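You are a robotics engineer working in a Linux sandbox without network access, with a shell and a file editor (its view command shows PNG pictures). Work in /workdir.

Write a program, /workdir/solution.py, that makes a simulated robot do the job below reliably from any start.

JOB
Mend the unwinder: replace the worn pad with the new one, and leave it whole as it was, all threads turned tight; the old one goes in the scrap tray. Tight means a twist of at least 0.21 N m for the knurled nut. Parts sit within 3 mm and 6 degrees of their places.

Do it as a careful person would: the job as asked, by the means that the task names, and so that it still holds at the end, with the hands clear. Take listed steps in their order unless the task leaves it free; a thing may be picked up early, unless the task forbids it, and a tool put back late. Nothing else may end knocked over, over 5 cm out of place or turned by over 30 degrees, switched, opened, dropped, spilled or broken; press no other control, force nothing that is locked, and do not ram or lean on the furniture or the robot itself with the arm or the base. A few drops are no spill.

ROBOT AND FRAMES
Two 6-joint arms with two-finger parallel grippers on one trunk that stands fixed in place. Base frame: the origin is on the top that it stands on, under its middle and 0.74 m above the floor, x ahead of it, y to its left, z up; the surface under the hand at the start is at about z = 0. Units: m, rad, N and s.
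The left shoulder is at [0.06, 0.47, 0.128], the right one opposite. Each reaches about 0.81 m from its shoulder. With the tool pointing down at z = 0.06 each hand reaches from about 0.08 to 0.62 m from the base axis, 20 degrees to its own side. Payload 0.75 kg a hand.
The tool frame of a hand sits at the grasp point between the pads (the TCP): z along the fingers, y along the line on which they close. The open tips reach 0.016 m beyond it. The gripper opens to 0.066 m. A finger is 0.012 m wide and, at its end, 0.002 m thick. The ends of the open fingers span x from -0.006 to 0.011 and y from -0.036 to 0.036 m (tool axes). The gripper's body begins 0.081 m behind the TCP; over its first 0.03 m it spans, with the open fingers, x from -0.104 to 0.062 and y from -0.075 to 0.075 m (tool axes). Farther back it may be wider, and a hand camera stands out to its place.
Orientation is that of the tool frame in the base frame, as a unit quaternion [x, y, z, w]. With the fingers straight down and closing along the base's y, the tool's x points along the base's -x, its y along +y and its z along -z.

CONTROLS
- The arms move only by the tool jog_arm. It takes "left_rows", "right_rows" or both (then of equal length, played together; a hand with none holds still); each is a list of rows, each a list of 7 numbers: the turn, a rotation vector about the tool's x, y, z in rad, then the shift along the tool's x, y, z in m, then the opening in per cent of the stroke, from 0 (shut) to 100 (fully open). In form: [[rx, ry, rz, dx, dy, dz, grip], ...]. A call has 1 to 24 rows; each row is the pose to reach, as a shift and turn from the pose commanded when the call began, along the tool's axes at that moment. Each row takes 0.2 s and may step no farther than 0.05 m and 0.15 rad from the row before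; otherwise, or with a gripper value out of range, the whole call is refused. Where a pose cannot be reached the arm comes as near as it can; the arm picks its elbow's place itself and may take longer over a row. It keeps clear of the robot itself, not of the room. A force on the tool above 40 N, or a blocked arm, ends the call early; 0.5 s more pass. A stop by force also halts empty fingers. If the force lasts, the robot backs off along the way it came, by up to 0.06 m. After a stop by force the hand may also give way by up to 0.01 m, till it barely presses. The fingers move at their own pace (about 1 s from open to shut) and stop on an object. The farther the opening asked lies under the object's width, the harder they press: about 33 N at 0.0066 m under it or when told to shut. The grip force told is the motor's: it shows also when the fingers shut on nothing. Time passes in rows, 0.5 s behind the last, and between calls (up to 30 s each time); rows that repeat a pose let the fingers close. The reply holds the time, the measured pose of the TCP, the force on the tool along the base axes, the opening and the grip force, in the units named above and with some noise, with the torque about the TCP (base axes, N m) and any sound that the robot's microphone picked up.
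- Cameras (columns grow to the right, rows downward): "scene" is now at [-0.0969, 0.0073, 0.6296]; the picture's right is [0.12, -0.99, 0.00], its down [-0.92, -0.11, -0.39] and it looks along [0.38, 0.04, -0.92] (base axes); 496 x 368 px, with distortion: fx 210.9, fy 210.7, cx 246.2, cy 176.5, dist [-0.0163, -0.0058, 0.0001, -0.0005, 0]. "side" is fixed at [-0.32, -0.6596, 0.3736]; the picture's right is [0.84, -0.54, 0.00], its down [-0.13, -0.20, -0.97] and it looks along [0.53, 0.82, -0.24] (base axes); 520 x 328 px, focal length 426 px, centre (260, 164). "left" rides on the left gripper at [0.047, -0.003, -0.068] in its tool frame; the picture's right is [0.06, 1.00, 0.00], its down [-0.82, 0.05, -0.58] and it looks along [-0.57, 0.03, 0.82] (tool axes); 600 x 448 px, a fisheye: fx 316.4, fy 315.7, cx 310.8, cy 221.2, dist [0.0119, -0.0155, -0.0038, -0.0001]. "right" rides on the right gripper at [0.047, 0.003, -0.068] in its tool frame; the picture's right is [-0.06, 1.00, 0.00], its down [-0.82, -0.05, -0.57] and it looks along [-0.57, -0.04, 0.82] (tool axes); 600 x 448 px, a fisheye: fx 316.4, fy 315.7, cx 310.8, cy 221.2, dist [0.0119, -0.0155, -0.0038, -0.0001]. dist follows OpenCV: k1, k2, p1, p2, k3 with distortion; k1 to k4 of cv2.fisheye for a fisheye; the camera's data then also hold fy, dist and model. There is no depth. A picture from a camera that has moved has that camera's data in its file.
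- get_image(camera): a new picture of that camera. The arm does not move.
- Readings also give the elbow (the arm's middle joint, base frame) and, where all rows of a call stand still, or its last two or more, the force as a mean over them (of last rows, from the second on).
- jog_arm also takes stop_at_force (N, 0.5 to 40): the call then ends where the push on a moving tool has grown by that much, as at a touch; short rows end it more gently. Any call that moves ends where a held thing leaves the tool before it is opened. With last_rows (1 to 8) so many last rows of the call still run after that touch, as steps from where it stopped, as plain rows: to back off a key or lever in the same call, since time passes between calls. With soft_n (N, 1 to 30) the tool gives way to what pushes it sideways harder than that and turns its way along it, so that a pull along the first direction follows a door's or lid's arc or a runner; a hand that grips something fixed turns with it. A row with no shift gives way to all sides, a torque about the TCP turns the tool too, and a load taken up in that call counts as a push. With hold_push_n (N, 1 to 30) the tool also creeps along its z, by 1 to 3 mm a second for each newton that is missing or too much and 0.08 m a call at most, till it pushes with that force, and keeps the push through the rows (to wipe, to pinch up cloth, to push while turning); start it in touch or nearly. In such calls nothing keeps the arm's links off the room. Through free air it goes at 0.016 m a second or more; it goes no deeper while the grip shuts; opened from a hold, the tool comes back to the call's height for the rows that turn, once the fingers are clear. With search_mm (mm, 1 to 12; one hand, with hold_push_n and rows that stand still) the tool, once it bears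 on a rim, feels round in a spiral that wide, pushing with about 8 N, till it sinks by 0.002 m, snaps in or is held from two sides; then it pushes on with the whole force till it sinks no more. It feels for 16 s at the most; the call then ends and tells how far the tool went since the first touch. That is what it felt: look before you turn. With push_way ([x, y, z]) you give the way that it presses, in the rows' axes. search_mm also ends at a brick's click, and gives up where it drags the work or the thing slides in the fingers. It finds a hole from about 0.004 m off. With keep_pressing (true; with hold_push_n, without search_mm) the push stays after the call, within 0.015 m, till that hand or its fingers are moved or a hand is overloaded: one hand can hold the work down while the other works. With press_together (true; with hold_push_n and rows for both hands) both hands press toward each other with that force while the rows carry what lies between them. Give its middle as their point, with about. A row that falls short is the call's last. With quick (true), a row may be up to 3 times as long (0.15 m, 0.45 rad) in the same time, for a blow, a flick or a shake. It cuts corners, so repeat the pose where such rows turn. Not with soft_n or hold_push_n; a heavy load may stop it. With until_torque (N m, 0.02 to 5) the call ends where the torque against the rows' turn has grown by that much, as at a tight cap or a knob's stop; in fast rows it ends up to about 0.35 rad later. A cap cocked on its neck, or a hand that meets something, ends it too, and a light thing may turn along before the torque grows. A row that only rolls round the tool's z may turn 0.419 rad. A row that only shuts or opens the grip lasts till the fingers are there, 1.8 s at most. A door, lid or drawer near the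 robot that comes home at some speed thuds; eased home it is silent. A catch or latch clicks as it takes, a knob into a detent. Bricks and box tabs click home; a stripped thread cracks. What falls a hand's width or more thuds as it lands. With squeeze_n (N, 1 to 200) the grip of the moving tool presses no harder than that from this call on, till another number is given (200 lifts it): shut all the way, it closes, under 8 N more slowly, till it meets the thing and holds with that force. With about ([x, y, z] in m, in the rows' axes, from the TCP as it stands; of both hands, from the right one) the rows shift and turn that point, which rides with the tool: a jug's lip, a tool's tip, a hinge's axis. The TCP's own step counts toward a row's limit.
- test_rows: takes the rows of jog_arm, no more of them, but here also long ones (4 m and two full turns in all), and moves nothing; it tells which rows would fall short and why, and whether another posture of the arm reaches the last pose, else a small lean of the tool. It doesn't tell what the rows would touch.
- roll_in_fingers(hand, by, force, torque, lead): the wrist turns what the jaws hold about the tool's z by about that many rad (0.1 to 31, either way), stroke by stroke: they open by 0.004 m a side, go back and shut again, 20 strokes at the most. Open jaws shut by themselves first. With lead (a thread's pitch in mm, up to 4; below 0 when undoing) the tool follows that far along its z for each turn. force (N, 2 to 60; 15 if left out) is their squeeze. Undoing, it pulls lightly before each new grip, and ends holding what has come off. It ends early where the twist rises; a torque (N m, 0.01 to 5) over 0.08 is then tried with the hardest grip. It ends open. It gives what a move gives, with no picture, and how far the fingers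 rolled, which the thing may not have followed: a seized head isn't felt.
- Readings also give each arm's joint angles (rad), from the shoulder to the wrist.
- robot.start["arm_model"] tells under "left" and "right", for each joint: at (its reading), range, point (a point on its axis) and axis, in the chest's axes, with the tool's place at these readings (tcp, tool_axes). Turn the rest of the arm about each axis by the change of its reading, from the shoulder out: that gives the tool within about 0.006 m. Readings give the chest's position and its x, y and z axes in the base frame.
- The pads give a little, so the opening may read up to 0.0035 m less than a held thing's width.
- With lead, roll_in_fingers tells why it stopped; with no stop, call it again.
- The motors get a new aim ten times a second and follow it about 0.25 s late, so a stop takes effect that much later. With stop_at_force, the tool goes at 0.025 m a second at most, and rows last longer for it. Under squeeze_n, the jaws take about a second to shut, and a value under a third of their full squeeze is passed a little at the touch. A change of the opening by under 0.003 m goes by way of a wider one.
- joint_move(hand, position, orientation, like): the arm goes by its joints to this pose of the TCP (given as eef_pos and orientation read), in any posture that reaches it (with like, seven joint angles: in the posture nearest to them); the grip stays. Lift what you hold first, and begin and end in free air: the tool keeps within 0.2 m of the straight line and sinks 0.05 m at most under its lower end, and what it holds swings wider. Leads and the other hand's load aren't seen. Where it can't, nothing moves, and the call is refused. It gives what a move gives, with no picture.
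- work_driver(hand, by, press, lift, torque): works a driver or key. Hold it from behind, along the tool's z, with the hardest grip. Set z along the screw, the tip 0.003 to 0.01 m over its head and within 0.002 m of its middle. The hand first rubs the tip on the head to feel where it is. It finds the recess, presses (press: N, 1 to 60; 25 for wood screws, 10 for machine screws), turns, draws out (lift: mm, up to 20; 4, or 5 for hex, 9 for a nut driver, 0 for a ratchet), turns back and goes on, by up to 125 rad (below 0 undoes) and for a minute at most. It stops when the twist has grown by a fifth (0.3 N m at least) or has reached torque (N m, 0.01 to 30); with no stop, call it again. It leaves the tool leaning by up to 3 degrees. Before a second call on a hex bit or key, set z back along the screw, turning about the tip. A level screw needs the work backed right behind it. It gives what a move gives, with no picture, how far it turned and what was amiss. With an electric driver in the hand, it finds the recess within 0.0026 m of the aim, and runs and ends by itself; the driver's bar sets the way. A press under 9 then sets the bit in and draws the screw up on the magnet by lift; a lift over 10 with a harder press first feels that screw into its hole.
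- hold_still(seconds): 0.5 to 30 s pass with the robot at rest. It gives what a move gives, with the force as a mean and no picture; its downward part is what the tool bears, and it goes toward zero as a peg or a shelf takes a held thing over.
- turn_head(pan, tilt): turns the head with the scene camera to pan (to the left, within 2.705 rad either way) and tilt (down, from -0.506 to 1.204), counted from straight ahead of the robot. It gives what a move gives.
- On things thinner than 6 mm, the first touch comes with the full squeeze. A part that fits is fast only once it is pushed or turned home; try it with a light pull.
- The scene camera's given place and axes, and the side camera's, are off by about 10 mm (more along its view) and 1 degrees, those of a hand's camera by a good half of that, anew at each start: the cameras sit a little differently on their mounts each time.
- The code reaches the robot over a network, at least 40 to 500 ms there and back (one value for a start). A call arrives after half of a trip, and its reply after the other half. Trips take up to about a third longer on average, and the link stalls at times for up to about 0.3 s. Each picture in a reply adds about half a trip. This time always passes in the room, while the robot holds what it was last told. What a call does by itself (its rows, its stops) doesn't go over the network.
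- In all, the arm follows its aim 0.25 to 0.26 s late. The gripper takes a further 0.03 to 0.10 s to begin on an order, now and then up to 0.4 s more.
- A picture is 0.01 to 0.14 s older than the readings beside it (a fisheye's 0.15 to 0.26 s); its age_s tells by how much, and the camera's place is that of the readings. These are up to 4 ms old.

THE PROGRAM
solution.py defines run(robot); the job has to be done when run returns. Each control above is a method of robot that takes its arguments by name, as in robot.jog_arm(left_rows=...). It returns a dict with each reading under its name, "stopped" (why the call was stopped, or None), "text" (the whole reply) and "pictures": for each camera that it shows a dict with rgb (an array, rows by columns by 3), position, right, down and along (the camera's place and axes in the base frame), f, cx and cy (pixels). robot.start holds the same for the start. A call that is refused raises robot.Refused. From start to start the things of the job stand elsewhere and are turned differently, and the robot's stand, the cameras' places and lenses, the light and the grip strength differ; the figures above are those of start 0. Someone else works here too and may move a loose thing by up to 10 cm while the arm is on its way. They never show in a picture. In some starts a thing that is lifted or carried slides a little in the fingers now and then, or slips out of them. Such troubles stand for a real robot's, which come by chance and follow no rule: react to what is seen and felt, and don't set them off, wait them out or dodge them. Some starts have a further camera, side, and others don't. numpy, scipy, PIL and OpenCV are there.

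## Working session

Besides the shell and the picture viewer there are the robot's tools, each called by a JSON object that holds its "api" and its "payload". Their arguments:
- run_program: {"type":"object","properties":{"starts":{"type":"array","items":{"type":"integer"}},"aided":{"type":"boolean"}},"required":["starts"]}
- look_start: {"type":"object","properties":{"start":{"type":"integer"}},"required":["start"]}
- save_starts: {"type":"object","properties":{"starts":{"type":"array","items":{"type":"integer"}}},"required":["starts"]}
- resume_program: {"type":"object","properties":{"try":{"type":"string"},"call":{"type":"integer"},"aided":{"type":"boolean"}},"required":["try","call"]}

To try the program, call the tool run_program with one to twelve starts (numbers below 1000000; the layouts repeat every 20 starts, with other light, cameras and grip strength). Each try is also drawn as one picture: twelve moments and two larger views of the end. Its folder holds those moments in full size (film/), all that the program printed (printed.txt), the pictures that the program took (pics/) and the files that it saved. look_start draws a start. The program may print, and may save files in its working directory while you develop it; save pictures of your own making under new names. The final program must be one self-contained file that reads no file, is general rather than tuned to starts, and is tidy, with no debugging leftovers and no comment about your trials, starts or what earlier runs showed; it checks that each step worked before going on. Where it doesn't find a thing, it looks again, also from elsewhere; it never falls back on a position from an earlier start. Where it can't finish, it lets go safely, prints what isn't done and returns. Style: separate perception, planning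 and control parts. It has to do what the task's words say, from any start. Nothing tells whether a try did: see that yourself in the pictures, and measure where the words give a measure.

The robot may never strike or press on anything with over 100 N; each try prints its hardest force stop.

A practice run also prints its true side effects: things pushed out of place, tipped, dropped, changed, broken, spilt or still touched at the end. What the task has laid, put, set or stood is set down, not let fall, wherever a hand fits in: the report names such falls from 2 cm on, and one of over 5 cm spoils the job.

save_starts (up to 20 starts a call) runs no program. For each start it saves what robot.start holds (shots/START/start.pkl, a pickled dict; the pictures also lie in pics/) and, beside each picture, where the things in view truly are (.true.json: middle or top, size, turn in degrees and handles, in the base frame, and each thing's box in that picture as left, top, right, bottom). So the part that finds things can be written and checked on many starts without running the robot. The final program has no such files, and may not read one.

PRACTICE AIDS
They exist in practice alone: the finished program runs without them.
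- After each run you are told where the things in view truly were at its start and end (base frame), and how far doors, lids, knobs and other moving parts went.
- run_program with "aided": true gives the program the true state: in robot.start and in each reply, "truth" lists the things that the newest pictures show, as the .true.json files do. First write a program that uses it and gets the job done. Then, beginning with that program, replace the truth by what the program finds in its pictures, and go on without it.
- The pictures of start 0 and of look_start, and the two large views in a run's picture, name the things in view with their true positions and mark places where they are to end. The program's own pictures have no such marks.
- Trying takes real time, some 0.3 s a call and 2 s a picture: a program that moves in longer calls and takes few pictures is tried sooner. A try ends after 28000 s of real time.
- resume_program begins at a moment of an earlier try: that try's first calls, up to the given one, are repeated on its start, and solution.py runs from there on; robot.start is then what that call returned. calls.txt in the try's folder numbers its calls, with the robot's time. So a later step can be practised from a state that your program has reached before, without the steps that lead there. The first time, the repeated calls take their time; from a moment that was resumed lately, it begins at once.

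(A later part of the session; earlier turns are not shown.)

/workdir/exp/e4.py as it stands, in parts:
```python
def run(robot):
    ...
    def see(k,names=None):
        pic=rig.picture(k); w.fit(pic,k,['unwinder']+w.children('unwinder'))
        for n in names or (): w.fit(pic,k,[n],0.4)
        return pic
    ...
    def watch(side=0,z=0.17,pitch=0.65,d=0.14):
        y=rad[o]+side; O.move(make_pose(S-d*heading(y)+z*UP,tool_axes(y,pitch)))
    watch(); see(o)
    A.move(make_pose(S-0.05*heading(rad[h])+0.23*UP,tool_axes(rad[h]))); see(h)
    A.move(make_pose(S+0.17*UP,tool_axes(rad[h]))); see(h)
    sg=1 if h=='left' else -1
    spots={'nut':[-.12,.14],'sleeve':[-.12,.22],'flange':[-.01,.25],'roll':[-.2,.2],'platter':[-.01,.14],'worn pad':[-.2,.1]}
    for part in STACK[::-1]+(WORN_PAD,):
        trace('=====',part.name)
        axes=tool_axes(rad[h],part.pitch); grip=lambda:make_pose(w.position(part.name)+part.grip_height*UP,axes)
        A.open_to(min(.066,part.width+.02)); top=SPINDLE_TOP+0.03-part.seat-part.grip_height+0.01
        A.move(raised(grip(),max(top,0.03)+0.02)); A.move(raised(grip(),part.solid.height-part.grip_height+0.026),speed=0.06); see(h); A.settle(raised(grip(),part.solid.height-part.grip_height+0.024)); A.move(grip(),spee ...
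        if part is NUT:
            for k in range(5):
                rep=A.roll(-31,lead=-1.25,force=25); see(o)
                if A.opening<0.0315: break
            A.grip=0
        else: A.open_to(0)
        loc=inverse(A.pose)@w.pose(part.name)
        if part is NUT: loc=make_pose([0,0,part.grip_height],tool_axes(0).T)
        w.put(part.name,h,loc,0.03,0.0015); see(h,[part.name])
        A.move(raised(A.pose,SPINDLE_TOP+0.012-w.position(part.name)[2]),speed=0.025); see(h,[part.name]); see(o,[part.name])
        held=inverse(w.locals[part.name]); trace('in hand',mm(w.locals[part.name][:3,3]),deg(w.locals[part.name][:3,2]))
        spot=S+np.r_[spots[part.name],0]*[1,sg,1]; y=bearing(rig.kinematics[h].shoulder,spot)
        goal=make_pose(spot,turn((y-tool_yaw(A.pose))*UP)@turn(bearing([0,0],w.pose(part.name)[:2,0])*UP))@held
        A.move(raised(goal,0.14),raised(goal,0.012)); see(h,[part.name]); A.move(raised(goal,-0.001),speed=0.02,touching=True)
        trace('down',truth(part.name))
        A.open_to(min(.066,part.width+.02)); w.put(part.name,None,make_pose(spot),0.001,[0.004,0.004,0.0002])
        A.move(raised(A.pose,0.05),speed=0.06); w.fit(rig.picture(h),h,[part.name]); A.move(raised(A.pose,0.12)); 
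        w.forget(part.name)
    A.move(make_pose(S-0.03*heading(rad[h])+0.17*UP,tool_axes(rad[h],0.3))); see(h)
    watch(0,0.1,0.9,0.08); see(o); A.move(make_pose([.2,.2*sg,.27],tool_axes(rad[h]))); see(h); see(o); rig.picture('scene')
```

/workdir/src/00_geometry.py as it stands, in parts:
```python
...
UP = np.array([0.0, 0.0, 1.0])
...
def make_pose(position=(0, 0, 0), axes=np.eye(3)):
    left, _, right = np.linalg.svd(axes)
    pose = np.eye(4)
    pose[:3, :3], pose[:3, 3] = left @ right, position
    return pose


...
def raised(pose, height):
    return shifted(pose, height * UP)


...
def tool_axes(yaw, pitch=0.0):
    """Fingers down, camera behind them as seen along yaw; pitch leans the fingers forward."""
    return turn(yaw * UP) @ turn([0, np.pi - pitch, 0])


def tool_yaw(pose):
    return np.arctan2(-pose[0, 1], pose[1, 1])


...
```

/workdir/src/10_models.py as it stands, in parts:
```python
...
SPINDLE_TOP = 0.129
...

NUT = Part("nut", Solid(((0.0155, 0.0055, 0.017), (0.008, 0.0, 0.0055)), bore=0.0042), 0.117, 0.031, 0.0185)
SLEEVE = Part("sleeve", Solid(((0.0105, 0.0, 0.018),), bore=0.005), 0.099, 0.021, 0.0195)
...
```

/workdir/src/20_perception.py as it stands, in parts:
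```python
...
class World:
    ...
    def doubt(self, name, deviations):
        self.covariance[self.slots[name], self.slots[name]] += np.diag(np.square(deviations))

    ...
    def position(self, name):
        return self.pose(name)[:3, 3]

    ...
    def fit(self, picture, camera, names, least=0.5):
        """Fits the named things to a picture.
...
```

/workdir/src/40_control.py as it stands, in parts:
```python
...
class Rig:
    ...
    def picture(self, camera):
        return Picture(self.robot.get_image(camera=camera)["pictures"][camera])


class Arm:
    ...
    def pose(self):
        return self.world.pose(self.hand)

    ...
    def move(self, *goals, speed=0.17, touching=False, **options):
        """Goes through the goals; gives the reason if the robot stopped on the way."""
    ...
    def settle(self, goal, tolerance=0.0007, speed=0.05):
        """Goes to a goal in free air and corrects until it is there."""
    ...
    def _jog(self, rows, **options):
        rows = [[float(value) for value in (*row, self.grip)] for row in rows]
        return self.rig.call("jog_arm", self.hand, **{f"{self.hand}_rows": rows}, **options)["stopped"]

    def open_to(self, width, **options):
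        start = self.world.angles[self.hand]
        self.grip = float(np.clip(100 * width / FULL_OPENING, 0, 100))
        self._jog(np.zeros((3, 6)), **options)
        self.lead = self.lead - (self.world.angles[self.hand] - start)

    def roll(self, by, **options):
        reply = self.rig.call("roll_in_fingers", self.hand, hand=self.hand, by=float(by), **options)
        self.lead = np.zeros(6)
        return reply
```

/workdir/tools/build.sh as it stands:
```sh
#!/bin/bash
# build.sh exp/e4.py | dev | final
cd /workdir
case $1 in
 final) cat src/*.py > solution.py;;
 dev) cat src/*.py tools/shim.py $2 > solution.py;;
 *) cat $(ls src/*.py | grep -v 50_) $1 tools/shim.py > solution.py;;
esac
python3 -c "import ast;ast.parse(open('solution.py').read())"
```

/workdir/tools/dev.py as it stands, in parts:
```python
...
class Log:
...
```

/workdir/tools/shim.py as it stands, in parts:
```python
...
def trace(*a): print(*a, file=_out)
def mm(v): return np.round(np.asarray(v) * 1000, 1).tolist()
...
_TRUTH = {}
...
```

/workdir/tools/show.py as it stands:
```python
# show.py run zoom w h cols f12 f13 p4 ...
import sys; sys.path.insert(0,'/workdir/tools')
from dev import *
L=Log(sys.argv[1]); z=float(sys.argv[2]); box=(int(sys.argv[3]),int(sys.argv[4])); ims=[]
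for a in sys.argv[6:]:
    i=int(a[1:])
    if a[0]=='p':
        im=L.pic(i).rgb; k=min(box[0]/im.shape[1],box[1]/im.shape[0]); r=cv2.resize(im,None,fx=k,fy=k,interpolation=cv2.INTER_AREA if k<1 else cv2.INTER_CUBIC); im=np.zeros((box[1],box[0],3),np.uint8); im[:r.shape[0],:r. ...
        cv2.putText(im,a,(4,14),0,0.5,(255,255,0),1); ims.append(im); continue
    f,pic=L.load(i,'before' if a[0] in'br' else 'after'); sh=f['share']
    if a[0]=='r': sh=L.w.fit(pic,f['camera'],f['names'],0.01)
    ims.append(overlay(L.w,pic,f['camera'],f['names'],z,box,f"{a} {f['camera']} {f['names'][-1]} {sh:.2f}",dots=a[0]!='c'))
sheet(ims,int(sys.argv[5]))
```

```bash
cd /workdir && cut -c1-330 runs/006_start4/trace.txt
```

```text
#1 t=3.4 jog_arm left {'left_rows': 14} at [228.7, 217.0, 249.5] yaw -56.3 lean 11.9 open 65.9 F [1.7, -4.4, 2.6]
#2 picture p0 left
    f0 p0 left left share 0.99 moved 9.5 0.2
#3 t=5.8 jog_arm left {'left_rows': 3} at [228.5, 218.0, 249.3] yaw -56.2 lean 11.6 open 19.7 F [0.0, 1.7, 0.4]
#4 picture p1 left
    f1 p1 left left share 0.93 moved 0.1 0.1
#5 t=7.7 jog_arm left {'left_rows': 3} at [228.6, 217.2, 249.5] yaw -56.3 lean 11.9 open 65.9 F [1.1, -3.0, 0.9]
#6 t=11.3 jog_arm right {'right_rows': 15} at [244.7, -126.3, 248.9] yaw 61.8 lean 11.7 open 65.9 F [0.8, 2.6, 2.3]
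#7 picture p2 right
    f2 p2 right right share 1.00 moved 1.9 0.4
#8 t=13.6 jog_arm right {'right_rows': 3} at [244.6, -126.6, 248.8] yaw 61.8 lean 11.6 open 20.2 F [-0.7, -0.2, 0.6]
#9 picture p3 right
    f3 p3 right right share 0.98 moved 0.0 0.0
#10 t=15.5 jog_arm right {'right_rows': 3} at [244.4, -126.5, 248.8] yaw 61.8 lean 11.6 open 65.5 F [0.0, 2.9, 2.0]
#11 t=17.7 jog_arm right {'right_rows': 8} at [274.1, -74.5, 167.8] yaw 61.5 lean 36.6 open 65.5 F [4.3, 6.4, 0.5]
#12 picture p4 right
    f4 p4 right unwinder++++++ share 0.91 moved 6.9 4.3
#13 t=20.1 jog_arm left {'left_rows': 8} at [312.9, 91.1, 230.6] yaw -56.2 lean 0.6 open 65.9 F [-2.3, 2.3, -1.5]
#14 picture p5 left
    f5 p5 left unwinder++++++ share 0.94 moved 16.8 5.9
#15 t=22.2 jog_arm left {'left_rows': 6} at [342.0, 45.1, 177.6] yaw -56.4 lean 0.9 open 65.9 F [-6.8, 10.0, -4.2]
#16 picture p6 left
    f6 p6 left unwinder++++++ share 0.89 moved 1.6 0.1
===== nut
#17 t=23.8 jog_arm left {'left_rows': 3} at [341.6, 42.7, 176.3] yaw -56.2 lean 1.3 open 51.1 F [0.0, 0.2, 0.5]
#18 t=25.4 jog_arm left {'left_rows': 4} at [341.8, 44.9, 200.2] yaw -56.2 lean 1.6 open 51.1 F [-0.7, 2.4, -1.8]
#19 t=27.3 jog_arm left {'left_rows': 7} at [346.0, 42.6, 168.6] yaw -56.4 lean 2.5 open 51.1 F [6.0, -11.0, 2.0]
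#20 picture p7 left
    f7 p7 left unwinder++++++ share 0.88 moved 1.6 0.3
#21 t=29.1 jog_arm left {'left_rows': 5} at [341.8, 46.6, 167.7] yaw -56.3 lean 1.5 open 51.1 F [1.7, -2.3, -1.2]
#22 t=30.7 jog_arm left {'left_rows': 5} at [342.3, 45.9, 165.8] yaw -56.3 lean 1.6 open 51.1 F [3.1, -3.8, 1.1]
#23 t=32.0 jog_arm left {'left_rows': 4} at [339.7, 49.8, 159.4] yaw -56.3 lean 0.2 open 51.1 F [-2.7, 3.3, -2.0]
#24 t=34.2 jog_arm left {'left_rows': 7} at [340.7, 48.3, 132.9] yaw -56.3 lean 0.0 open 51.1 F [-1.7, 2.2, -1.1]
#25 picture p8 left
    f8 p8 left unwinder++++++ share 0.74 moved 0.9 0.2
#26 t=35.8 jog_arm left {'left_rows': 4} at [340.0, 49.7, 135.1] yaw -56.3 lean 0.2 open 51.1 F [0.0, -0.1, -1.4]
#27 picture p9 left
    f9 p9 left unwinder++++++ share 0.73 moved 0.0 0.0
#28 picture p10 right
    f10 p10 right unwinder++++++ share 0.92 moved 1.9 0.2
#29 t=104.7 roll_in_fingers left {'hand': 'left', 'by': -31.0, 'lead': -1.25, 'force': 25} at [345.1, 52.0, 123.5] yaw 117.1 lean 0.9 open 65.6 F [4.8, -7.0, 1.9] fingers rolled: -1.728 strokes: 5
#30 picture p11 right
    f11 p11 right unwinder++++++ share 0.88 moved 2.1 0.2
#31 t=169.7 roll_in_fingers left {'hand': 'left', 'by': -31.0, 'lead': -1.25, 'force': 25} at [345.9, 50.8, 119.5] yaw 117.3 lean 1.0 open 65.7 F [-2.2, 1.9, -0.1] fingers rolled: -0.052 strokes: 3
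#32 picture p12 right
    f12 p12 right unwinder++++++ share 0.90 moved 0.2 0.0
#33 t=208.0 roll_in_fingers left {'hand': 'left', 'by': -31.0, 'lead': -1.25, 'force': 25} at [340.6, 48.4, 120.2] yaw 116.6 lean 1.1 open 26.6 F [-4.1, 4.1, -0.2] STOPPED the arm has no room for the strokes fingers rolled: -0.052 strokes: 3
#34 picture p13 right
    f13 p13 right unwinder++++++ share 0.91 moved 0.1 0.0
#35 picture p14 left
    f14 p14 left unwinder+++++ share 0.62 moved 1.2 0.2
    f15 p14 left nut share 0.25 moved 0.0 0.0 mid [340.0, 49.2, 110.8] tilt [0.8, 0.5] true ([340.0, 50.0, 126.0], 0)
#36 t=210.6 jog_arm left {'left_rows': 11} at [340.6, 49.9, 123.0] yaw 116.8 lean 2.6 open 26.7 F [1.3, -0.7, 2.5] STOPPED stopped in row 8 (left hand): the force on the tool passed its limit at 40 N (the readings are from after the stop); the commanded pose is now the measured one stops so far: 1, the hardest at 40 N
#37 picture p15 left
    f16 p15 left unwinder+++++ share 0.59 moved 1.2 0.2
    f17 p15 left nut share 0.26 moved 0.0 0.0 mid [339.4, 50.1, 112.2] tilt [2.3, -1.5] true ([340.0, 50.0, 126.0], 0)
#38 picture p16 right
    f18 p16 right unwinder+++++ share 0.93 moved 0.0 0.0
    f19 p16 right nut share 0.34 moved 0.0 0.0 mid [339.4, 50.1, 112.2] tilt [2.3, -1.5] true ([340.0, 50.0, 126.0], 0)
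in hand [0.0, 0.0, 18.5] [-0.0, 0.0, -57.3]
#39 t=212.5 jog_arm left {'left_rows': 21} at [338.7, 54.2, 121.5] yaw 99.3 lean 0.5 open 26.3 F [-5.8, 10.6, 0.2] STOPPED stopped in row 5 (left hand): the force on the tool passed its limit at 40 N (the readings are from after the stop); the commanded pose is now the measured one stops so far: 2, the hardest at 40 N
#40 picture p17 left
    f20 p17 left unwinder+++++ share 0.62 moved 1.0 0.1
    f21 p17 left nut share 0.18 moved 0.0 0.0 mid [339.5, 53.5, 111.5] tilt [-0.2, 0.6] true ([340.0, 50.0, 126.0], 0)
#41 t=217.5 jog_arm left {'left_rows': 21} at [339.9, 53.5, 120.0] yaw 86.0 lean 4.3 open 26.3 F [-2.5, 5.3, 0.0] STOPPED stopped in row 21 (left hand): the force on the tool passed its limit at 40 N (the readings are from after the stop); the commanded pose is now the measured one stops so far: 3, the hardest at 40 N
down ([340.0, 50.0, 126.0], 0)
#42 t=219.1 jog_arm left {'left_rows': 3} at [339.4, 53.7, 120.0] yaw 86.2 lean 4.2 open 51.3 F [0.1, -0.4, 0.0] stops so far: 3, the hardest at 40 N
#43 t=221.3 jog_arm left {'left_rows': 8} at [340.3, 52.3, 171.1] yaw 86.7 lean 4.4 open 51.3 F [1.0, -1.6, 0.6] stops so far: 3, the hardest at 40 N
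#44 picture p18 left
    f22 p18 left nut share 0.00 moved 0.0 0.0 mid [220.0, 190.0, 8.5] tilt [0.0, 0.0] true ([340.0, 50.0, 126.0], 0)
```

View /workdir/runs/006_start4/film.png

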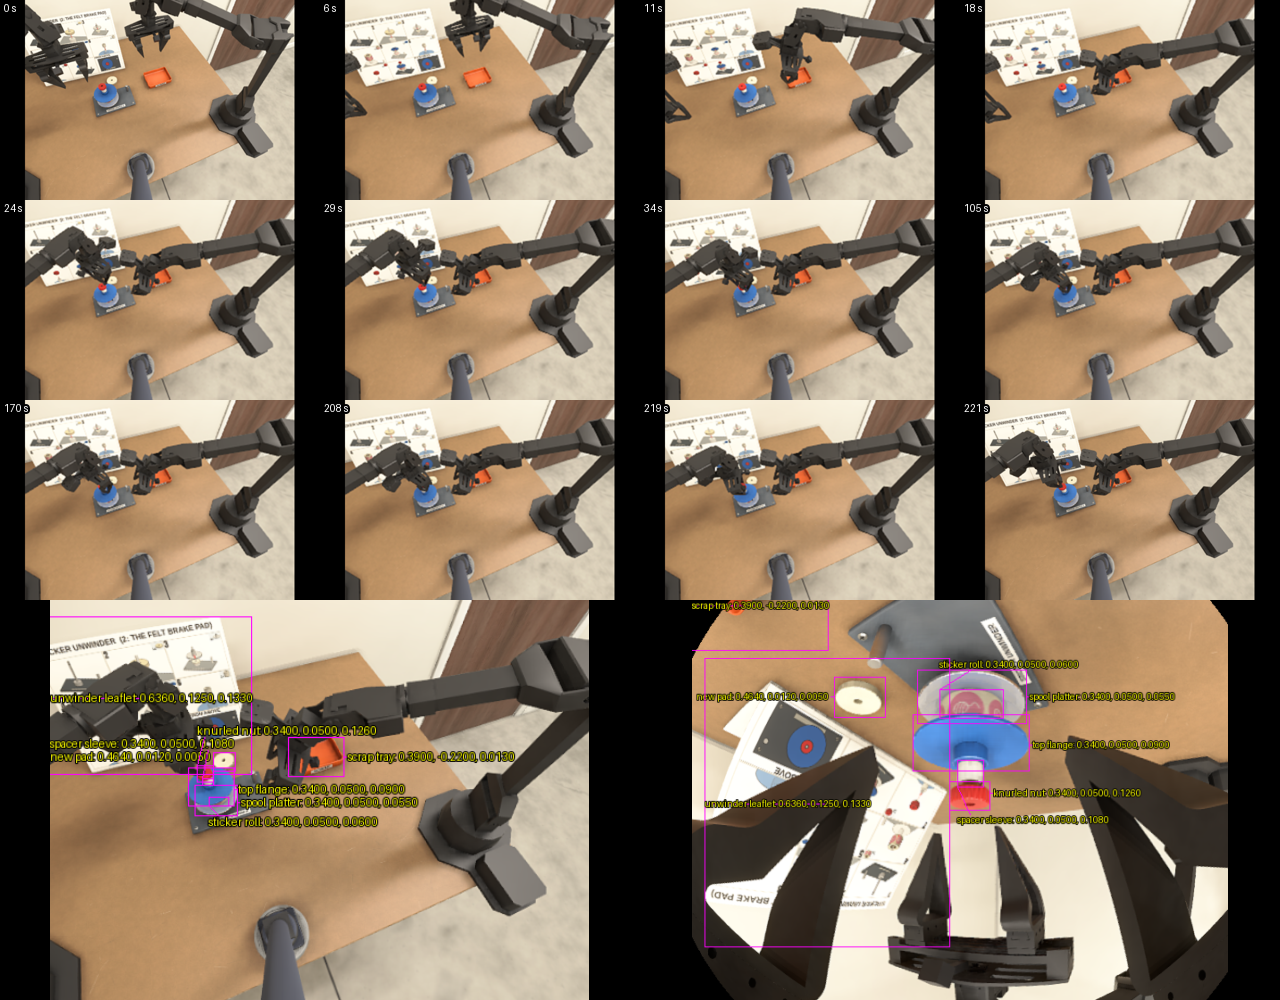

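```bash
cd /workdir && python3 tools/show.py 006_start4 2.5 420 420 3 f8 f10 c11 c12 c13 c14 && python3 - <<'E'
import sys; sys.path.insert(0,'tools')
from dev import *
L=Log('006_start4')
for c in L.L['calls']:
    if c[0]=='roll_in_fingers': print(c[3]['text'][:1500]); print()
    
E
```

```text
t: 104.7
left_eef_pos: [0.3483, 0.0505, 0.1218]
left_orientation: [0.852, -0.521, 0.018, -0.041]
left_wrist_force: [4.8, -7.0, 1.9]
left_mean force: [3.35, -6.37, 1.68]
left_moment: [0.12, 0.07, -0.11]
left_opening: 0.0656
left_grip_force: 0.0
left_joint angles: [1.004, 0.564, 0.0, 1.105, -0.091, 1.477, 3.058]
left_elbow: [0.1724, 0.2893, 0.3488]
right_eef_pos: [0.2733, -0.0748, 0.1698]
right_orientation: [-0.485, 0.814, 0.163, 0.273]
right_wrist_force: [0.9, 0.1, -0.9]
right_mean force: [0.02, 0.39, -0.15]
right_moment: [-0.04, 0.02, 0.02]
right_opening: 0.0655
right_grip_force: 0.0
right_joint angles: [1.077, -0.044, 0.0, 1.958, -0.003, 0.579, 0.003]
right_elbow: [0.0798, -0.43, 0.4284]
chest position: [-0.0001, 0.0, 0.1281]
chest axes: [[1.0, 0.0, 0.0], [0.0, 1.0, 0.0], [0.0, 0.0, 1.0]]
head pan, tilt: [-0.38, 1.007]
fingers rolled: -1.728
strokes: 5

t: 169.7
left_eef_pos: [0.349, 0.0499, 0.1169]
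left_orientation: [0.854, -0.519, 0.016, -0.039]
left_wrist_force: [-2.2, 1.9, -0.1]
left_mean force: [-1.59, 1.05, 0.67]
left_moment: [-0.08, -0.01, -0.02]
left_opening: 0.0657
left_grip_force: 0.0
left_joint angles: [1.002, 0.572, 0.0, 1.105, -0.086, 1.47, 3.058]
left_elbow: [0.1765, 0.2902, 0.3479]
right_eef_pos: [0.2733, -0.0748, 0.1701]
right_orientation: [-0.485, 0.815, 0.163, 0.274]
right_wrist_force: [0.1, -0.2, 1.1]
right_mean force: [0.02, 0.12, -0.17]
right_moment: [-0.02, -0.05, -0.02]
right_opening: 0.0655
right_grip_force: 0.0
right_joint angles: [1.077, -0.045, 0.0, 1.958, -0.003, 0.579, 0.003]
right_elbow: [0.0798, -0.43, 0.4284]
chest position: [-0.0001, 0.0, 0.1281]
chest axes: [[1.0, 0.0, 0.0], [0.0, 1.0, 0.0], [0.0, 0.0, 1.0]]
head pan, tilt: [-0.38, 1.007]
fingers rolled: -0.052
strokes: 3

t: 208.0
left_eef_pos: [0.3435, 0.0474, 0.1182]
left_orientation: [0.851, -0.524, 0.011, -0.039]
left_wrist_force: [-4.1, 4.1, -0.2]
left_moment: [-0.02, -0.25, -0.13]
left_opening: 0.0266
left_grip_force: 22.7
left_joint angles: [1.011, 0.576, 0.0, 1.096, -0.08, 1.485, 3.054]
left_elbow: [0.1741, 0.2905, 0.3505]
right_eef_pos: [0.2733, -0.0748, 0.1701]
right_orientation: [-0.485, 0.815, 0.163, 0.274]
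right_wrist_force: [0.0, -0.1, -0.3]
right_moment: [0.0, -0.03, 0.0]
right_opening: 0.0655
right_grip_force: 0.1
right_joint angles: [1.077, -0.045, 0.0, 1.958, -0.003, 0.579, 0.003]
right_elbow: [0.0823, -0.4294, 0.4314]
chest position: [-0.0001, 0.0, 0.1281]
chest axes: [[1.0, 0.0, 0.0], [0.0, 1.0, 0.0], [0.0, 0.0, 1.0]]
head pan, tilt: [-0.38, 1.007]
fingers rolled: -0.052
strokes: 3
stopped: the arm has no room for the strokes
```

View /workdir/view/a.png

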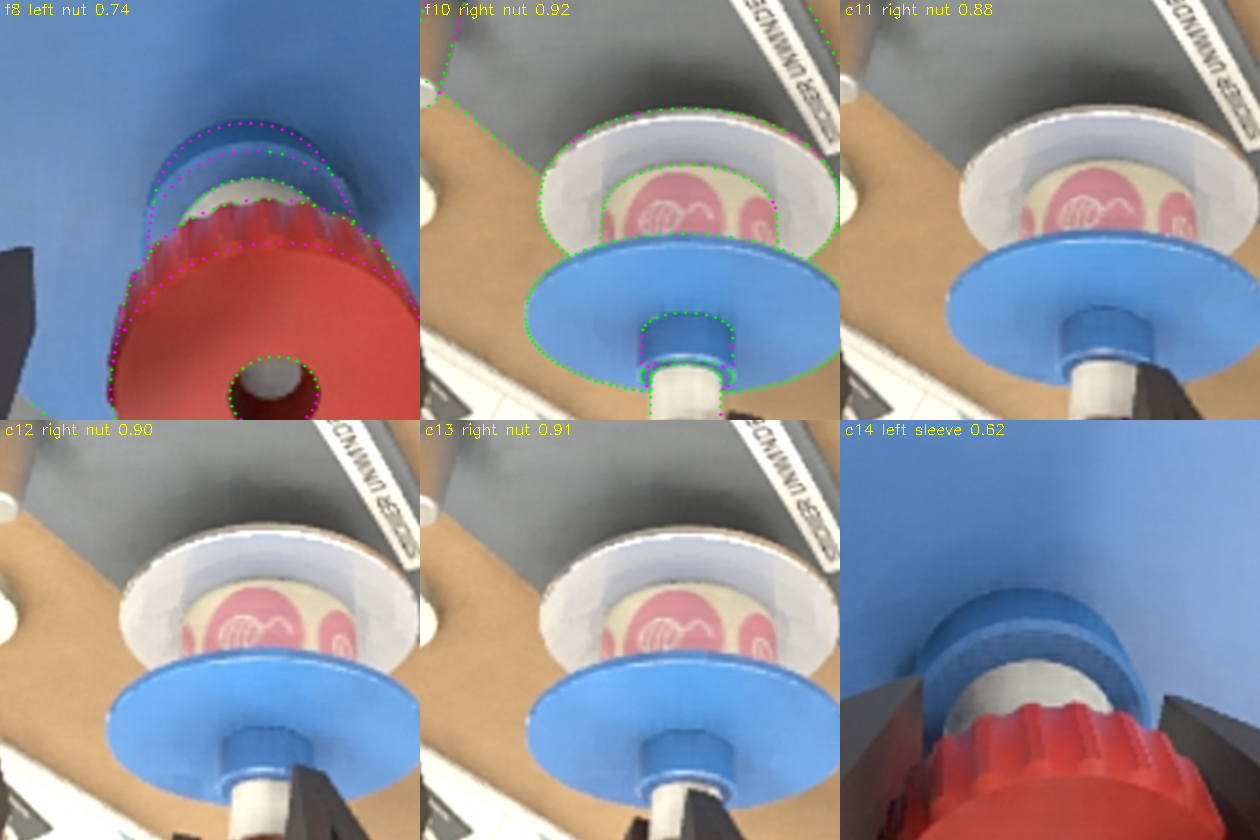

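```bash
cd /workdir && python3 - <<'E'
s=open('src/40_control.py').read()
i=s.index("    def roll(self")
s=s[:i]+'''    def roll(self, by, step=0.41, **options):
        """Turns the wrist alone, anticlockwise seen from above; gives the reason if it stopped."""
        start, count = self.world.angles[self.hand], int(np.ceil(abs(by) / step))
        angles = by * np.r_[np.arange(1, count + 1) / count, 1]
        stopped = self._jog([[0, 0, -angle, 0, 0, 0] for angle in angles], **options)
        self.lead = self.lead + np.r_[np.zeros(5), by] - (self.world.angles[self.hand] - start)
        if stopped:
            self.lead = np.zeros(6)
        return stopped
'''
open('src/40_control.py','w').write(s)
s=open('exp/e4.py').read()
a=s.index("        if part is NUT:\n            for k"); b=s.index("        else: A.open_to(0)")
s=s[:a]+'''        if part is NUT:
            watch(d=0.17); see(o)
            A.open_to(0.040)
            for k in range(16):
                A.roll(-2.7-w.angles[h][5]); 
                axes=tool_axes(tool_yaw(A.pose)); A.settle(grip())
                A.open_to(0); z0=A.pose[2,3]; A.roll(5.4); z1=A.pose[2,3]; P=A.pose
                trace('moment',rig.reading[h+'_moment'],'grip',rig.reading[h+'_grip_force'])
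                A.move(raised(P,0.008),speed=0.02,touching=True); z2=A.pose[2,3]
                pic=see(o); trace('stroke',k,mm([z0,z1,z2]),_TRUTH.get('knurled nut'))
                if z2-z1>0.004: break
                A.move(raised(P,-0.0005),speed=0.02,touching=True); A.open_to(0.040)
                w.doubt('nut',[0,0,0,0,0,0.002]); w.fit(rig.picture(o),o,['nut'])
            A.move(raised(A.pose,0.004),speed=0.02); A.roll(-w.angles[h][5]); watch()
'''+s[b:]
s=s.replace("if part is NUT: loc=make_pose([0,0,part.grip_height],tool_axes(0).T)","if part is NUT: loc=make_pose([0,0,part.grip_height-0.001],tool_axes(0).T)")
s=s.replace("grip=lambda:make_pose(w.position(part.name)+part.grip_height*UP,axes)","grip=lambda:make_pose(w.position(part.name)+part.grip_height*UP-axes[:,0]*(0 if part is NUT else 0.004),axes)")
s=s.replace("A.move(raised(A.pose,SPINDLE_TOP+0.012-w.position(part.name)[2]),speed=0.025)","A.move(raised(A.pose,max(0.003,SPINDLE_TOP+0.012-w.position(part.name)[2])),speed=0.025)")
open('exp/e5.py','w').write(s)
E
sed -i 's/0.117, 0.031, 0.0185)/0.117, 0.031, 0.017)/' src/10_models.py; tools/build.sh exp/e5.py
```

```text
(no output)
```

{"api": "run_program", "payload": {"starts": [4], "aided": true}}

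```text
start 4: the program ran to its end; ended at 396 s after 275 calls; force stops 1, the hardest at 40 N; side effects: none; picture: runs/007_start4/film.png
truly, at the start (base frame, m): new pad middle [0.464, 0.012, 0.005], turned -64.0 degrees; spool platter middle [0.34, 0.05, 0.055], turned -90.0 degrees; sticker roll middle [0.34, 0.05, 0.06], turned -90.0 degrees; top flange middle [0.34, 0.05, 0.089], turned -90.0 degrees; spacer sleeve middle [0.34, 0.05, 0.108], turned -90.0 degrees; knurled nut middle [0.34, 0.05, 0.125], turned -90.0 degrees; pad tray top [0.39, -0.22, 0.004], turned -90.0 degrees; scrap tray middle [0.39, -0.22, 0.013], turned -90.0 degrees; unwinder leaflet middle [0.636, 0.125, 0.133], turned -94.0 degrees
truly, at the end (base frame, m): new pad middle [0.464, 0.012, 0.005], turned -64.0 degrees; spool platter middle [0.328, 0.193, 0.019], turned -82.0 degrees; sticker roll middle [0.142, 0.25, 0.02], turned -110.0 degrees; top flange middle [0.333, 0.299, 0.01], turned -134.0 degrees; spacer sleeve middle [0.333, 0.299, 0.028], turned -148.0 degrees; knurled nut middle [0.22, 0.192, 0.009], turned 56.0 degrees; worn pad middle [0.143, 0.155, 0.005], turned -104.0 degrees; pad tray top [0.39, -0.22, 0.004], turned -90.0 degrees; scrap tray middle [0.39, -0.22, 0.013], turned -90.0 degrees; unwinder leaflet middle [0.636, 0.125, 0.133], turned -94.0 degrees
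```

```bash
cd /workdir && grep -E "stroke|moment|=====|in hand|down|STOPPED" runs/007_start4/trace.txt | cut -c1-260; sed -n '/f10 /,/stroke 1 /p' runs/007_start4/trace.txt | cut -c1-200
```

```text
===== nut
moment [0.21, -0.17, -0.11] grip 33.0
stroke 0 [133.1, 134.2, 133.7] {'name': 'knurled nut', 'centre': [0.34, 0.05, 0.126], 'size': [0.031, 0.031, 0.017], 'yaw': -141.0, 'tilt': 0, 'foot_top_z': [0.118, 0.135]}
moment [-0.04, -0.29, -0.18] grip 33.0
stroke 1 [131.8, 132.1, 131.9] {'name': 'knurled nut', 'centre': [0.34, 0.05, 0.128], 'size': [0.031, 0.031, 0.017], 'yaw': 168.0, 'tilt': 0, 'foot_top_z': [0.119, 0.136]}
moment [0.04, -0.03, -0.12] grip 33.5
stroke 2 [135.7, 136.9, 137.1] {'name': 'knurled nut', 'centre': [0.34, 0.05, 0.129], 'size': [0.031, 0.031, 0.017], 'yaw': 116.0, 'tilt': 0, 'foot_top_z': [0.12, 0.137]}
moment [-0.02, -0.21, -0.13] grip 32.8
stroke 3 [138.1, 139.0, 138.8] {'name': 'knurled nut', 'centre': [0.34, 0.05, 0.13], 'size': [0.031, 0.031, 0.017], 'yaw': 64.0, 'tilt': 0, 'foot_top_z': [0.121, 0.138]}
moment [0.26, 0.22, -0.11] grip 33.2
stroke 4 [137.3, 137.8, 138.6] {'name': 'knurled nut', 'centre': [0.34, 0.05, 0.131], 'size': [0.031, 0.031, 0.017], 'yaw': 12.0, 'tilt': 0, 'foot_top_z': [0.122, 0.139]}
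moment [0.06, -0.19, -0.1] grip 32.8
stroke 5 [139.1, 139.4, 139.6] {'name': 'knurled nut', 'centre': [0.34, 0.05, 0.132], 'size': [0.031, 0.031, 0.017], 'yaw': -39.0, 'tilt': 0, 'foot_top_z': [0.123, 0.14]}
moment [-0.14, -0.31, -0.13] grip 33.0
stroke 6 [140.3, 142.1, 141.9] {'name': 'knurled nut', 'centre': [0.34, 0.05, 0.133], 'size': [0.031, 0.031, 0.017], 'yaw': -97.0, 'tilt': 0, 'foot_top_z': [0.124, 0.141]}
moment [0.07, 0.1, -0.09] grip 33.5
stroke 7 [139.0, 139.4, 145.7] {'name': 'knurled nut', 'centre': [0.34, 0.05, 0.139], 'size': [0.031, 0.031, 0.017], 'yaw': -148.0, 'tilt': 0, 'foot_top_z': [0.131, 0.148]}
in hand [0.5, 0.2, 15.5] [-0.9, -0.5, -57.3]
down ([219.0, 192.0, 10.0], 0)
===== sleeve
in hand [3.4, 0.0, 13.4] [1.1, 0.1, -57.3]
#152 t=217.8 jog_arm left {'left_rows': 15} at [338.8, 57.0, 145.7] yaw -55.5 lean 1.3 open 0.1 F [-5.3, 9.5, -2.7] STOPPED stopped in row 3 (left hand): the force on the tool passed its limit at 40 N (the readings are from after the stop); the commanded pose 
down ([340.0, 50.0, 108.0], 0)
===== flange
in hand [6.0, 0.5, 21.3] [0.0, 0.6, -57.3]
down ([333.0, 299.0, 10.0], 0)
===== roll
in hand [2.9, 0.0, 29.8] [0.8, -0.0, -57.3]
down ([142.0, 250.0, 22.0], 5)
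===== platter
in hand [4.4, -0.1, 34.9] [0.0, 0.0, -57.3]
down ([328.0, 193.0, 20.0], 0)
===== worn pad
in hand [16.6, -0.3, 19.0] [-25.3, 0.3, -51.4]
down ([143.0, 155.0, 6.0], 3)
    f10 p10 right unwinder++++++ share 0.91 moved 1.8 0.3
#31 t=39.9 jog_arm right {'right_rows': 4} at [259.5, -97.5, 168.2] yaw 62.0 lean 37.1 open 65.7 F [0.6, -0.1, -0.2]
#32 picture p11 right
    f11 p11 right unwinder++++++ share 0.91 moved 1.2 0.2
#33 t=41.4 jog_arm left {'left_rows': 3} at [340.6, 50.7, 133.1] yaw -55.9 lean 0.1 open 39.8 F [6.4, -12.8, 0.4]
#34 t=43.6 jog_arm left {'left_rows': 8} at [341.5, 51.1, 133.7] yaw 147.0 lean 0.1 open 39.8 F [3.5, -6.3, -0.1]
#35 t=44.9 jog_arm left {'left_rows': 4} at [341.5, 49.4, 136.4] yaw 147.4 lean 0.4 open 39.8 F [3.3, -4.2, 0.9]
#36 t=46.3 jog_arm left {'left_rows': 4} at [340.9, 52.7, 132.8] yaw 146.9 lean 0.5 open 39.8 F [1.1, -3.0, -1.2]
#37 t=47.6 jog_arm left {'left_rows': 4} at [339.7, 50.0, 133.1] yaw 147.6 lean 0.0 open 39.8 F [-2.2, 3.1, -4.0]
#38 t=49.0 jog_arm left {'left_rows': 3} at [339.6, 50.3, 133.1] yaw 147.5 lean 0.2 open 29.8 F [-3.0, 3.2, 0.3]
#39 t=52.6 jog_arm left {'left_rows': 15} at [340.9, 51.1, 134.2] yaw 96.1 lean 0.1 open 29.8 F [2.5, -5.0, 1.7]
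moment [0.21, -0.17, -0.11] grip 33.0
#40 t=54.3 jog_arm left {'left_rows': 6} at [340.9, 51.1, 133.7] yaw 96.2 lean 0.1 open 29.8 F [-2.5, 5.7, -20.3]
#41 picture p12 right
    f12 p12 right unwinder++++++ share 0.84 moved 0.2 0.0
stroke 0 [133.1, 134.2, 133.7] {'name': 'knurled nut', 'centre': [0.34, 0.05, 0.126], 'size': [0.031, 0.031, 0.017], 'yaw': -141.0, 'tilt': 0, 'foot_top_z': [0.118, 0.135]}
#42 t=55.9 jog_arm left {'left_rows': 4} at [340.8, 51.3, 134.2] yaw 95.7 lean 0.2 open 29.8 F [6.5, -9.0, -3.0]
#43 t=57.2 jog_arm left {'left_rows': 3} at [339.9, 51.2, 133.6] yaw 95.7 lean 0.2 open 40.0 F [7.5, -12.3, 1.9]
#44 picture p13 right
    f13 p13 right nut share 0.77 moved 0.2 0.0 mid [340.1, 49.8, 125.6] tilt [0.0, -0.0] true ([340.0, 50.0, 126.0], 0)
#45 t=60.9 jog_arm left {'left_rows': 15} at [339.8, 52.7, 134.2] yaw 146.7 lean 0.1 open 40.0 F [1.1, -2.2, -1.9]
#46 t=62.3 jog_arm left {'left_rows': 4} at [341.0, 50.8, 136.2] yaw 146.7 lean 0.3 open 40.0 F [-3.5, 5.2, -1.9]
#47 t=63.6 jog_arm left {'left_rows': 4} at [342.2, 50.1, 133.8] yaw 146.7 lean 0.1 open 40.0 F [-1.3, 3.7, -1.8]
#48 t=65.2 jog_arm left {'left_rows': 4} at [339.6, 49.4, 131.8] yaw 146.6 lean 0.3 open 40.0 F [6.1, -8.6, 1.2]
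#49 t=66.6 jog_arm left {'left_rows': 3} at [340.6, 50.0, 131.8] yaw 146.7 lean 0.3 open 29.2 F [2.6, -4.7, 0.6]
#50 t=70.1 jog_arm left {'left_rows': 15} at [340.3, 50.2, 132.1] yaw 95.3 lean 0.1 open 29.2 F [-1.4, 2.3, -4.9]
moment [-0.04, -0.29, -0.18] grip 33.0
#51 t=71.9 jog_arm left {'left_rows': 6} at [340.7, 50.1, 131.9] yaw 95.5 lean 0.4 open 29.2 F [-2.9, 6.1, -21.3]
#52 picture p14 right
    f14 p14 right unwinder++++++ share 0.85 moved 0.6 0.1
stroke 1 [131.8, 132.1, 131.9] {'name': 'knurled nut', 'centre': [0.34, 0.05, 0.128], 'size': [0.031, 0.031, 0.017], 'yaw': 168.0, 'tilt': 0, 'foot_top_z': [0.119, 0.136]}
```

View /workdir/runs/007_start4/film.png

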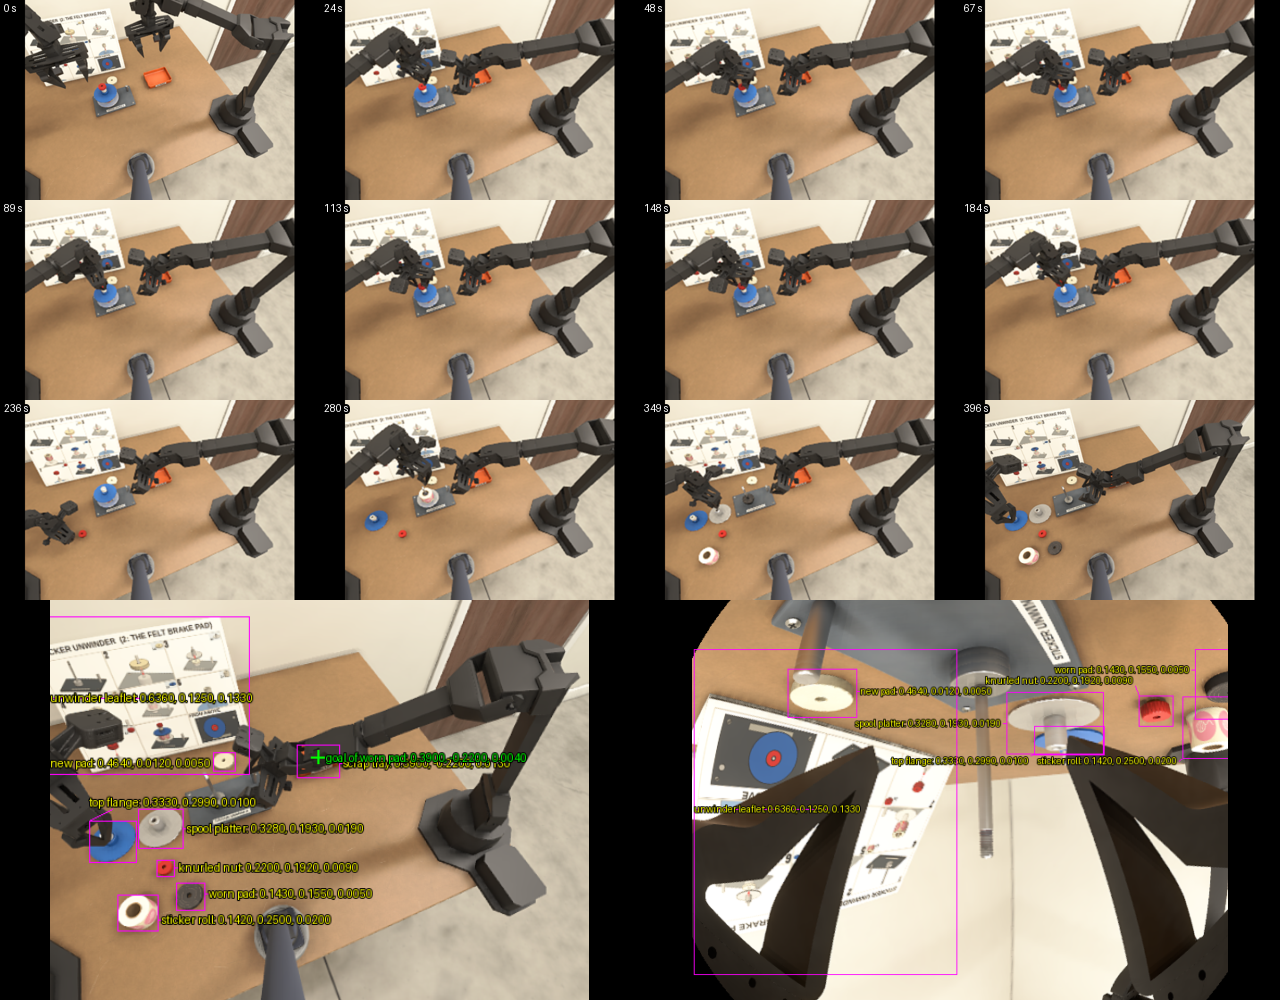

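```bash
cd /workdir && sed -n '/stroke 7/,/===== flange/p' runs/007_start4/trace.txt | cut -c1-200 | sed 's/jog_arm//; s/{.*rows.: \([0-9]*\)}/\1/'
```

```text
stroke 7 [139.0, 139.4, 145.7] {'name': 'knurled nut', 'centre': [0.34, 0.05, 0.139], 'size': [0.031, 0.031, 0.017], 'yaw': -148.0, 'tilt': 0, 'foot_top_z': [0.131, 0.148]}
#119 t=177.9  left 5 at [340.5, 50.9, 146.8] yaw 95.0 lean 0.3 open 29.8 F [5.5, -7.8, 0.8]
#120 t=180.1  left 8 at [340.0, 51.5, 148.9] yaw -59.0 lean 0.5 open 29.8 F [-2.1, 2.4, -1.4]
#121 t=181.5  right 4 at [272.6, -75.7, 163.9] yaw 61.6 lean 36.4 open 65.7 F [-2.7, -4.8, -3.1]
#122 picture p27 left
    f27 p27 left unwinder+++++ share 0.77 moved 0.9 0.1
    f28 p27 left nut share 0.66 moved 0.6 0.8 mid [339.3, 51.4, 141.3] tilt [0.3, -1.0] true ([339.0, 52.0, 142.0], 1)
#123 t=183.6  left 5 at [340.0, 50.2, 161.1] yaw -59.3 lean 0.3 open 29.8 F [2.2, -5.9, 3.5]
#124 picture p28 left
    f29 p28 left unwinder+++++ share 0.80 moved 0.5 0.0
    f30 p28 left nut share 0.65 moved 0.0 0.2 mid [339.8, 50.5, 154.5] tilt [0.3, -1.0] true ([339.0, 51.0, 155.0], 0)
#125 picture p29 right
    f31 p29 right unwinder+++++ share 0.89 moved 0.4 0.1
    f32 p29 right nut share 0.64 moved 0.4 0.0 mid [339.8, 50.6, 154.7] tilt [0.3, -1.0] true ([339.0, 51.0, 155.0], 0)
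in hand [0.5, 0.2, 15.5] [-0.9, -0.5, -57.3]
#126 t=187.2  left 13 at [216.9, 196.0, 26.3] yaw -60.3 lean 0.7 open 29.8 F [-1.7, 1.5, -1.9]
#127 picture p30 left
    f33 p30 left unwinder+++++ share 0.85 moved 2.2 0.2
    f34 p30 left nut share 0.67 moved 0.0 0.1 mid [218.3, 195.2, 19.3] tilt [0.2, -0.3] true ([218.0, 195.0, 21.0], 1)
#128 t=189.4  left 7 at [219.7, 191.7, 15.6] yaw -60.4 lean 0.5 open 29.8 F [-4.6, 9.9, 15.7]
down ([219.0, 192.0, 10.0], 0)
#129 t=190.9  left 3 at [228.0, 196.6, 15.7] yaw -59.9 lean 0.6 open 49.7 F [1.7, 10.4, 15.6]
#130 t=193.1  left 8 at [225.2, 199.2, 62.6] yaw -60.2 lean 0.6 open 50.6 F [1.9, -3.5, -0.6]
#131 picture p31 left
    f35 p31 left nut share 0.87 moved 4.5 0.4 mid [221.4, 192.0, 8.5] tilt [0.0, -0.0] true ([220.0, 192.0, 9.0], 0)
#132 t=195.2  left 7 at [225.9, 197.3, 183.4] yaw -60.1 lean 0.5 open 50.6 F [-0.5, -0.7, 1.6]
===== sleeve
#133 t=196.6  left 3 at [226.4, 197.6, 183.4] yaw -59.9 lean 0.5 open 40.7 F [1.5, -1.0, 1.6]
#134 t=198.9  left 9 at [344.3, 45.6, 184.7] yaw -56.0 lean 0.9 open 40.7 F [-3.5, 6.0, -2.8]
#135 t=200.9  left 7 at [345.4, 42.2, 137.1] yaw -56.4 lean 0.2 open 40.7 F [0.8, -1.1, -0.5]
#136 picture p32 left
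    f36 p32 left unwinder+++++ share 0.78 moved 2.8 0.6
#137 t=202.8  left 4 at [345.9, 42.5, 134.2] yaw -56.2 lean 0.2 open 40.7 F [4.9, -8.8, 1.5]
#138 t=204.1  left 4 at [342.2, 46.9, 131.6] yaw -56.5 lean 1.6 open 40.7 F [-5.3, 8.1, -3.1]
#139 t=205.5  left 4 at [343.9, 45.4, 128.9] yaw -56.3 lean 0.8 open 40.7 F [4.1, -6.4, 2.4]
#140 t=207.0  left 5 at [341.8, 47.7, 110.7] yaw -55.8 lean 1.2 open 40.7 F [-2.4, 3.5, -1.8]
#141 picture p33 left
    f37 p33 left unwinder+++++ share 0.70 moved 0.8 0.1
#142 t=208.6  left 4 at [343.7, 45.0, 114.5] yaw -56.2 lean 0.4 open 40.7 F [0.8, -1.3, 2.0]
#143 t=210.0  left 4 at [339.7, 48.5, 107.2] yaw -56.4 lean 1.6 open 40.7 F [-0.8, 2.5, 0.2]
#144 t=211.5  left 5 at [343.1, 46.2, 111.9] yaw -56.0 lean 0.7 open 40.7 F [1.2, -2.2, 0.0]
#145 picture p34 left
    f38 p34 left unwinder+++++ share 0.73 moved 0.6 0.2
#146 picture p35 right
    f39 p35 right unwinder+++++ share 0.92 moved 0.8 0.0
#147 t=213.2  left 3 at [342.5, 46.7, 112.1] yaw -56.0 lean 0.9 open 27.4 F [-2.5, 3.2, -1.3]
#148 picture p36 left
    f40 p36 left unwinder++++ share 0.70 moved 0.5 0.1
    f41 p36 left sleeve share 0.89 moved 0.6 0.3 mid [340.0, 49.6, 107.9] tilt [0.3, -0.1] true ([340.0, 50.0, 108.0], 0)
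#149 t=216.4  left 12 at [342.4, 45.3, 148.8] yaw -56.3 lean 1.2 open 27.4 F [2.2, -4.3, 3.6]
#150 picture p37 left
    f42 p37 left unwinder++++ share 0.08 moved 0.0 0.0
    f43 p37 left sleeve share 0.71 moved 0.3 0.5 mid [340.4, 48.4, 144.5] tilt [0.2, 0.0] true ([341.0, 49.0, 145.0], 0)
#151 picture p38 right
    f44 p38 right unwinder++++ share 0.54 moved 0.1 0.0
    f45 p38 right sleeve share 0.86 moved 0.7 0.0 mid [340.4, 48.4, 145.1] tilt [0.3, 0.1] true ([341.0, 49.0, 145.0], 0)
in hand [3.4, 0.0, 13.4] [1.1, 0.1, -57.3]
#152 t=217.8  left 15 at [338.8, 57.0, 145.7] yaw -55.5 lean 1.3 open 0.1 F [-5.3, 9.5, -2.7] STOPPED stopped in row 3 (left hand): the force on the tool passed its limit at 40 N
#153 picture p39 left
    f46 p39 left unwinder++++ share 0.76 moved 11.5 1.6
    f47 p39 left sleeve share 0.11 moved 0.0 0.0 mid [333.6, 69.2, 142.9] tilt [-0.3, 0.9] true ([340.0, 50.0, 108.0], 0)
#154 t=222.7  left 21 at [299.1, 127.9, 102.2] yaw -54.9 lean 0.7 open 0.1 F [5.8, -8.9, 0.0] stops so far: 1, the hardest at 40 N
#155 t=227.5  left 21 at [264.9, 189.3, 62.1] yaw -53.5 lean 0.7 open 0.1 F [5.0, -6.4, -0.8] stops so far: 1, the hardest at 40 N
#156 t=232.3  left 21 at [230.9, 251.4, 18.9] yaw -52.4 lean 0.5 open 0.1 F [3.3, -6.2, -1.6] stops so far: 1, the hardest at 40 N
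#157 t=234.2  left 7 at [225.1, 258.3, 15.8] yaw -51.9 lean 0.8 open 0.1 F [3.9, -8.5, 1.6] stops so far: 1, the hardest at 40 N
down ([340.0, 50.0, 108.0], 0)
#158 t=236.0  left 3 at [220.8, 256.7, 16.3] yaw -51.9 lean 1.1 open 40.3 F [-1.1, -7.8, 4.7] stops so far: 1, the hardest at 40 N
#159 t=238.1  left 8 at [225.2, 253.1, 67.4] yaw -51.9 lean 2.2 open 40.8 F [1.7, -1.8, 2.3] stops so far: 1, the hardest at 40 N
#160 picture p40 left
    f48 p40 left sleeve share 0.00 moved 0.0 0.0 mid [220.0, 270.0, 9.0] tilt [0.0, 0.0] true ([340.0, 50.0, 108.0], 0)
#161 t=240.2  left 7 at [221.2, 252.7, 185.3] yaw -52.6 lean 1.9 open 40.8 F [-1.2, 1.1, -0.5] stops so far: 1, the hardest at 40 N
===== flange
```

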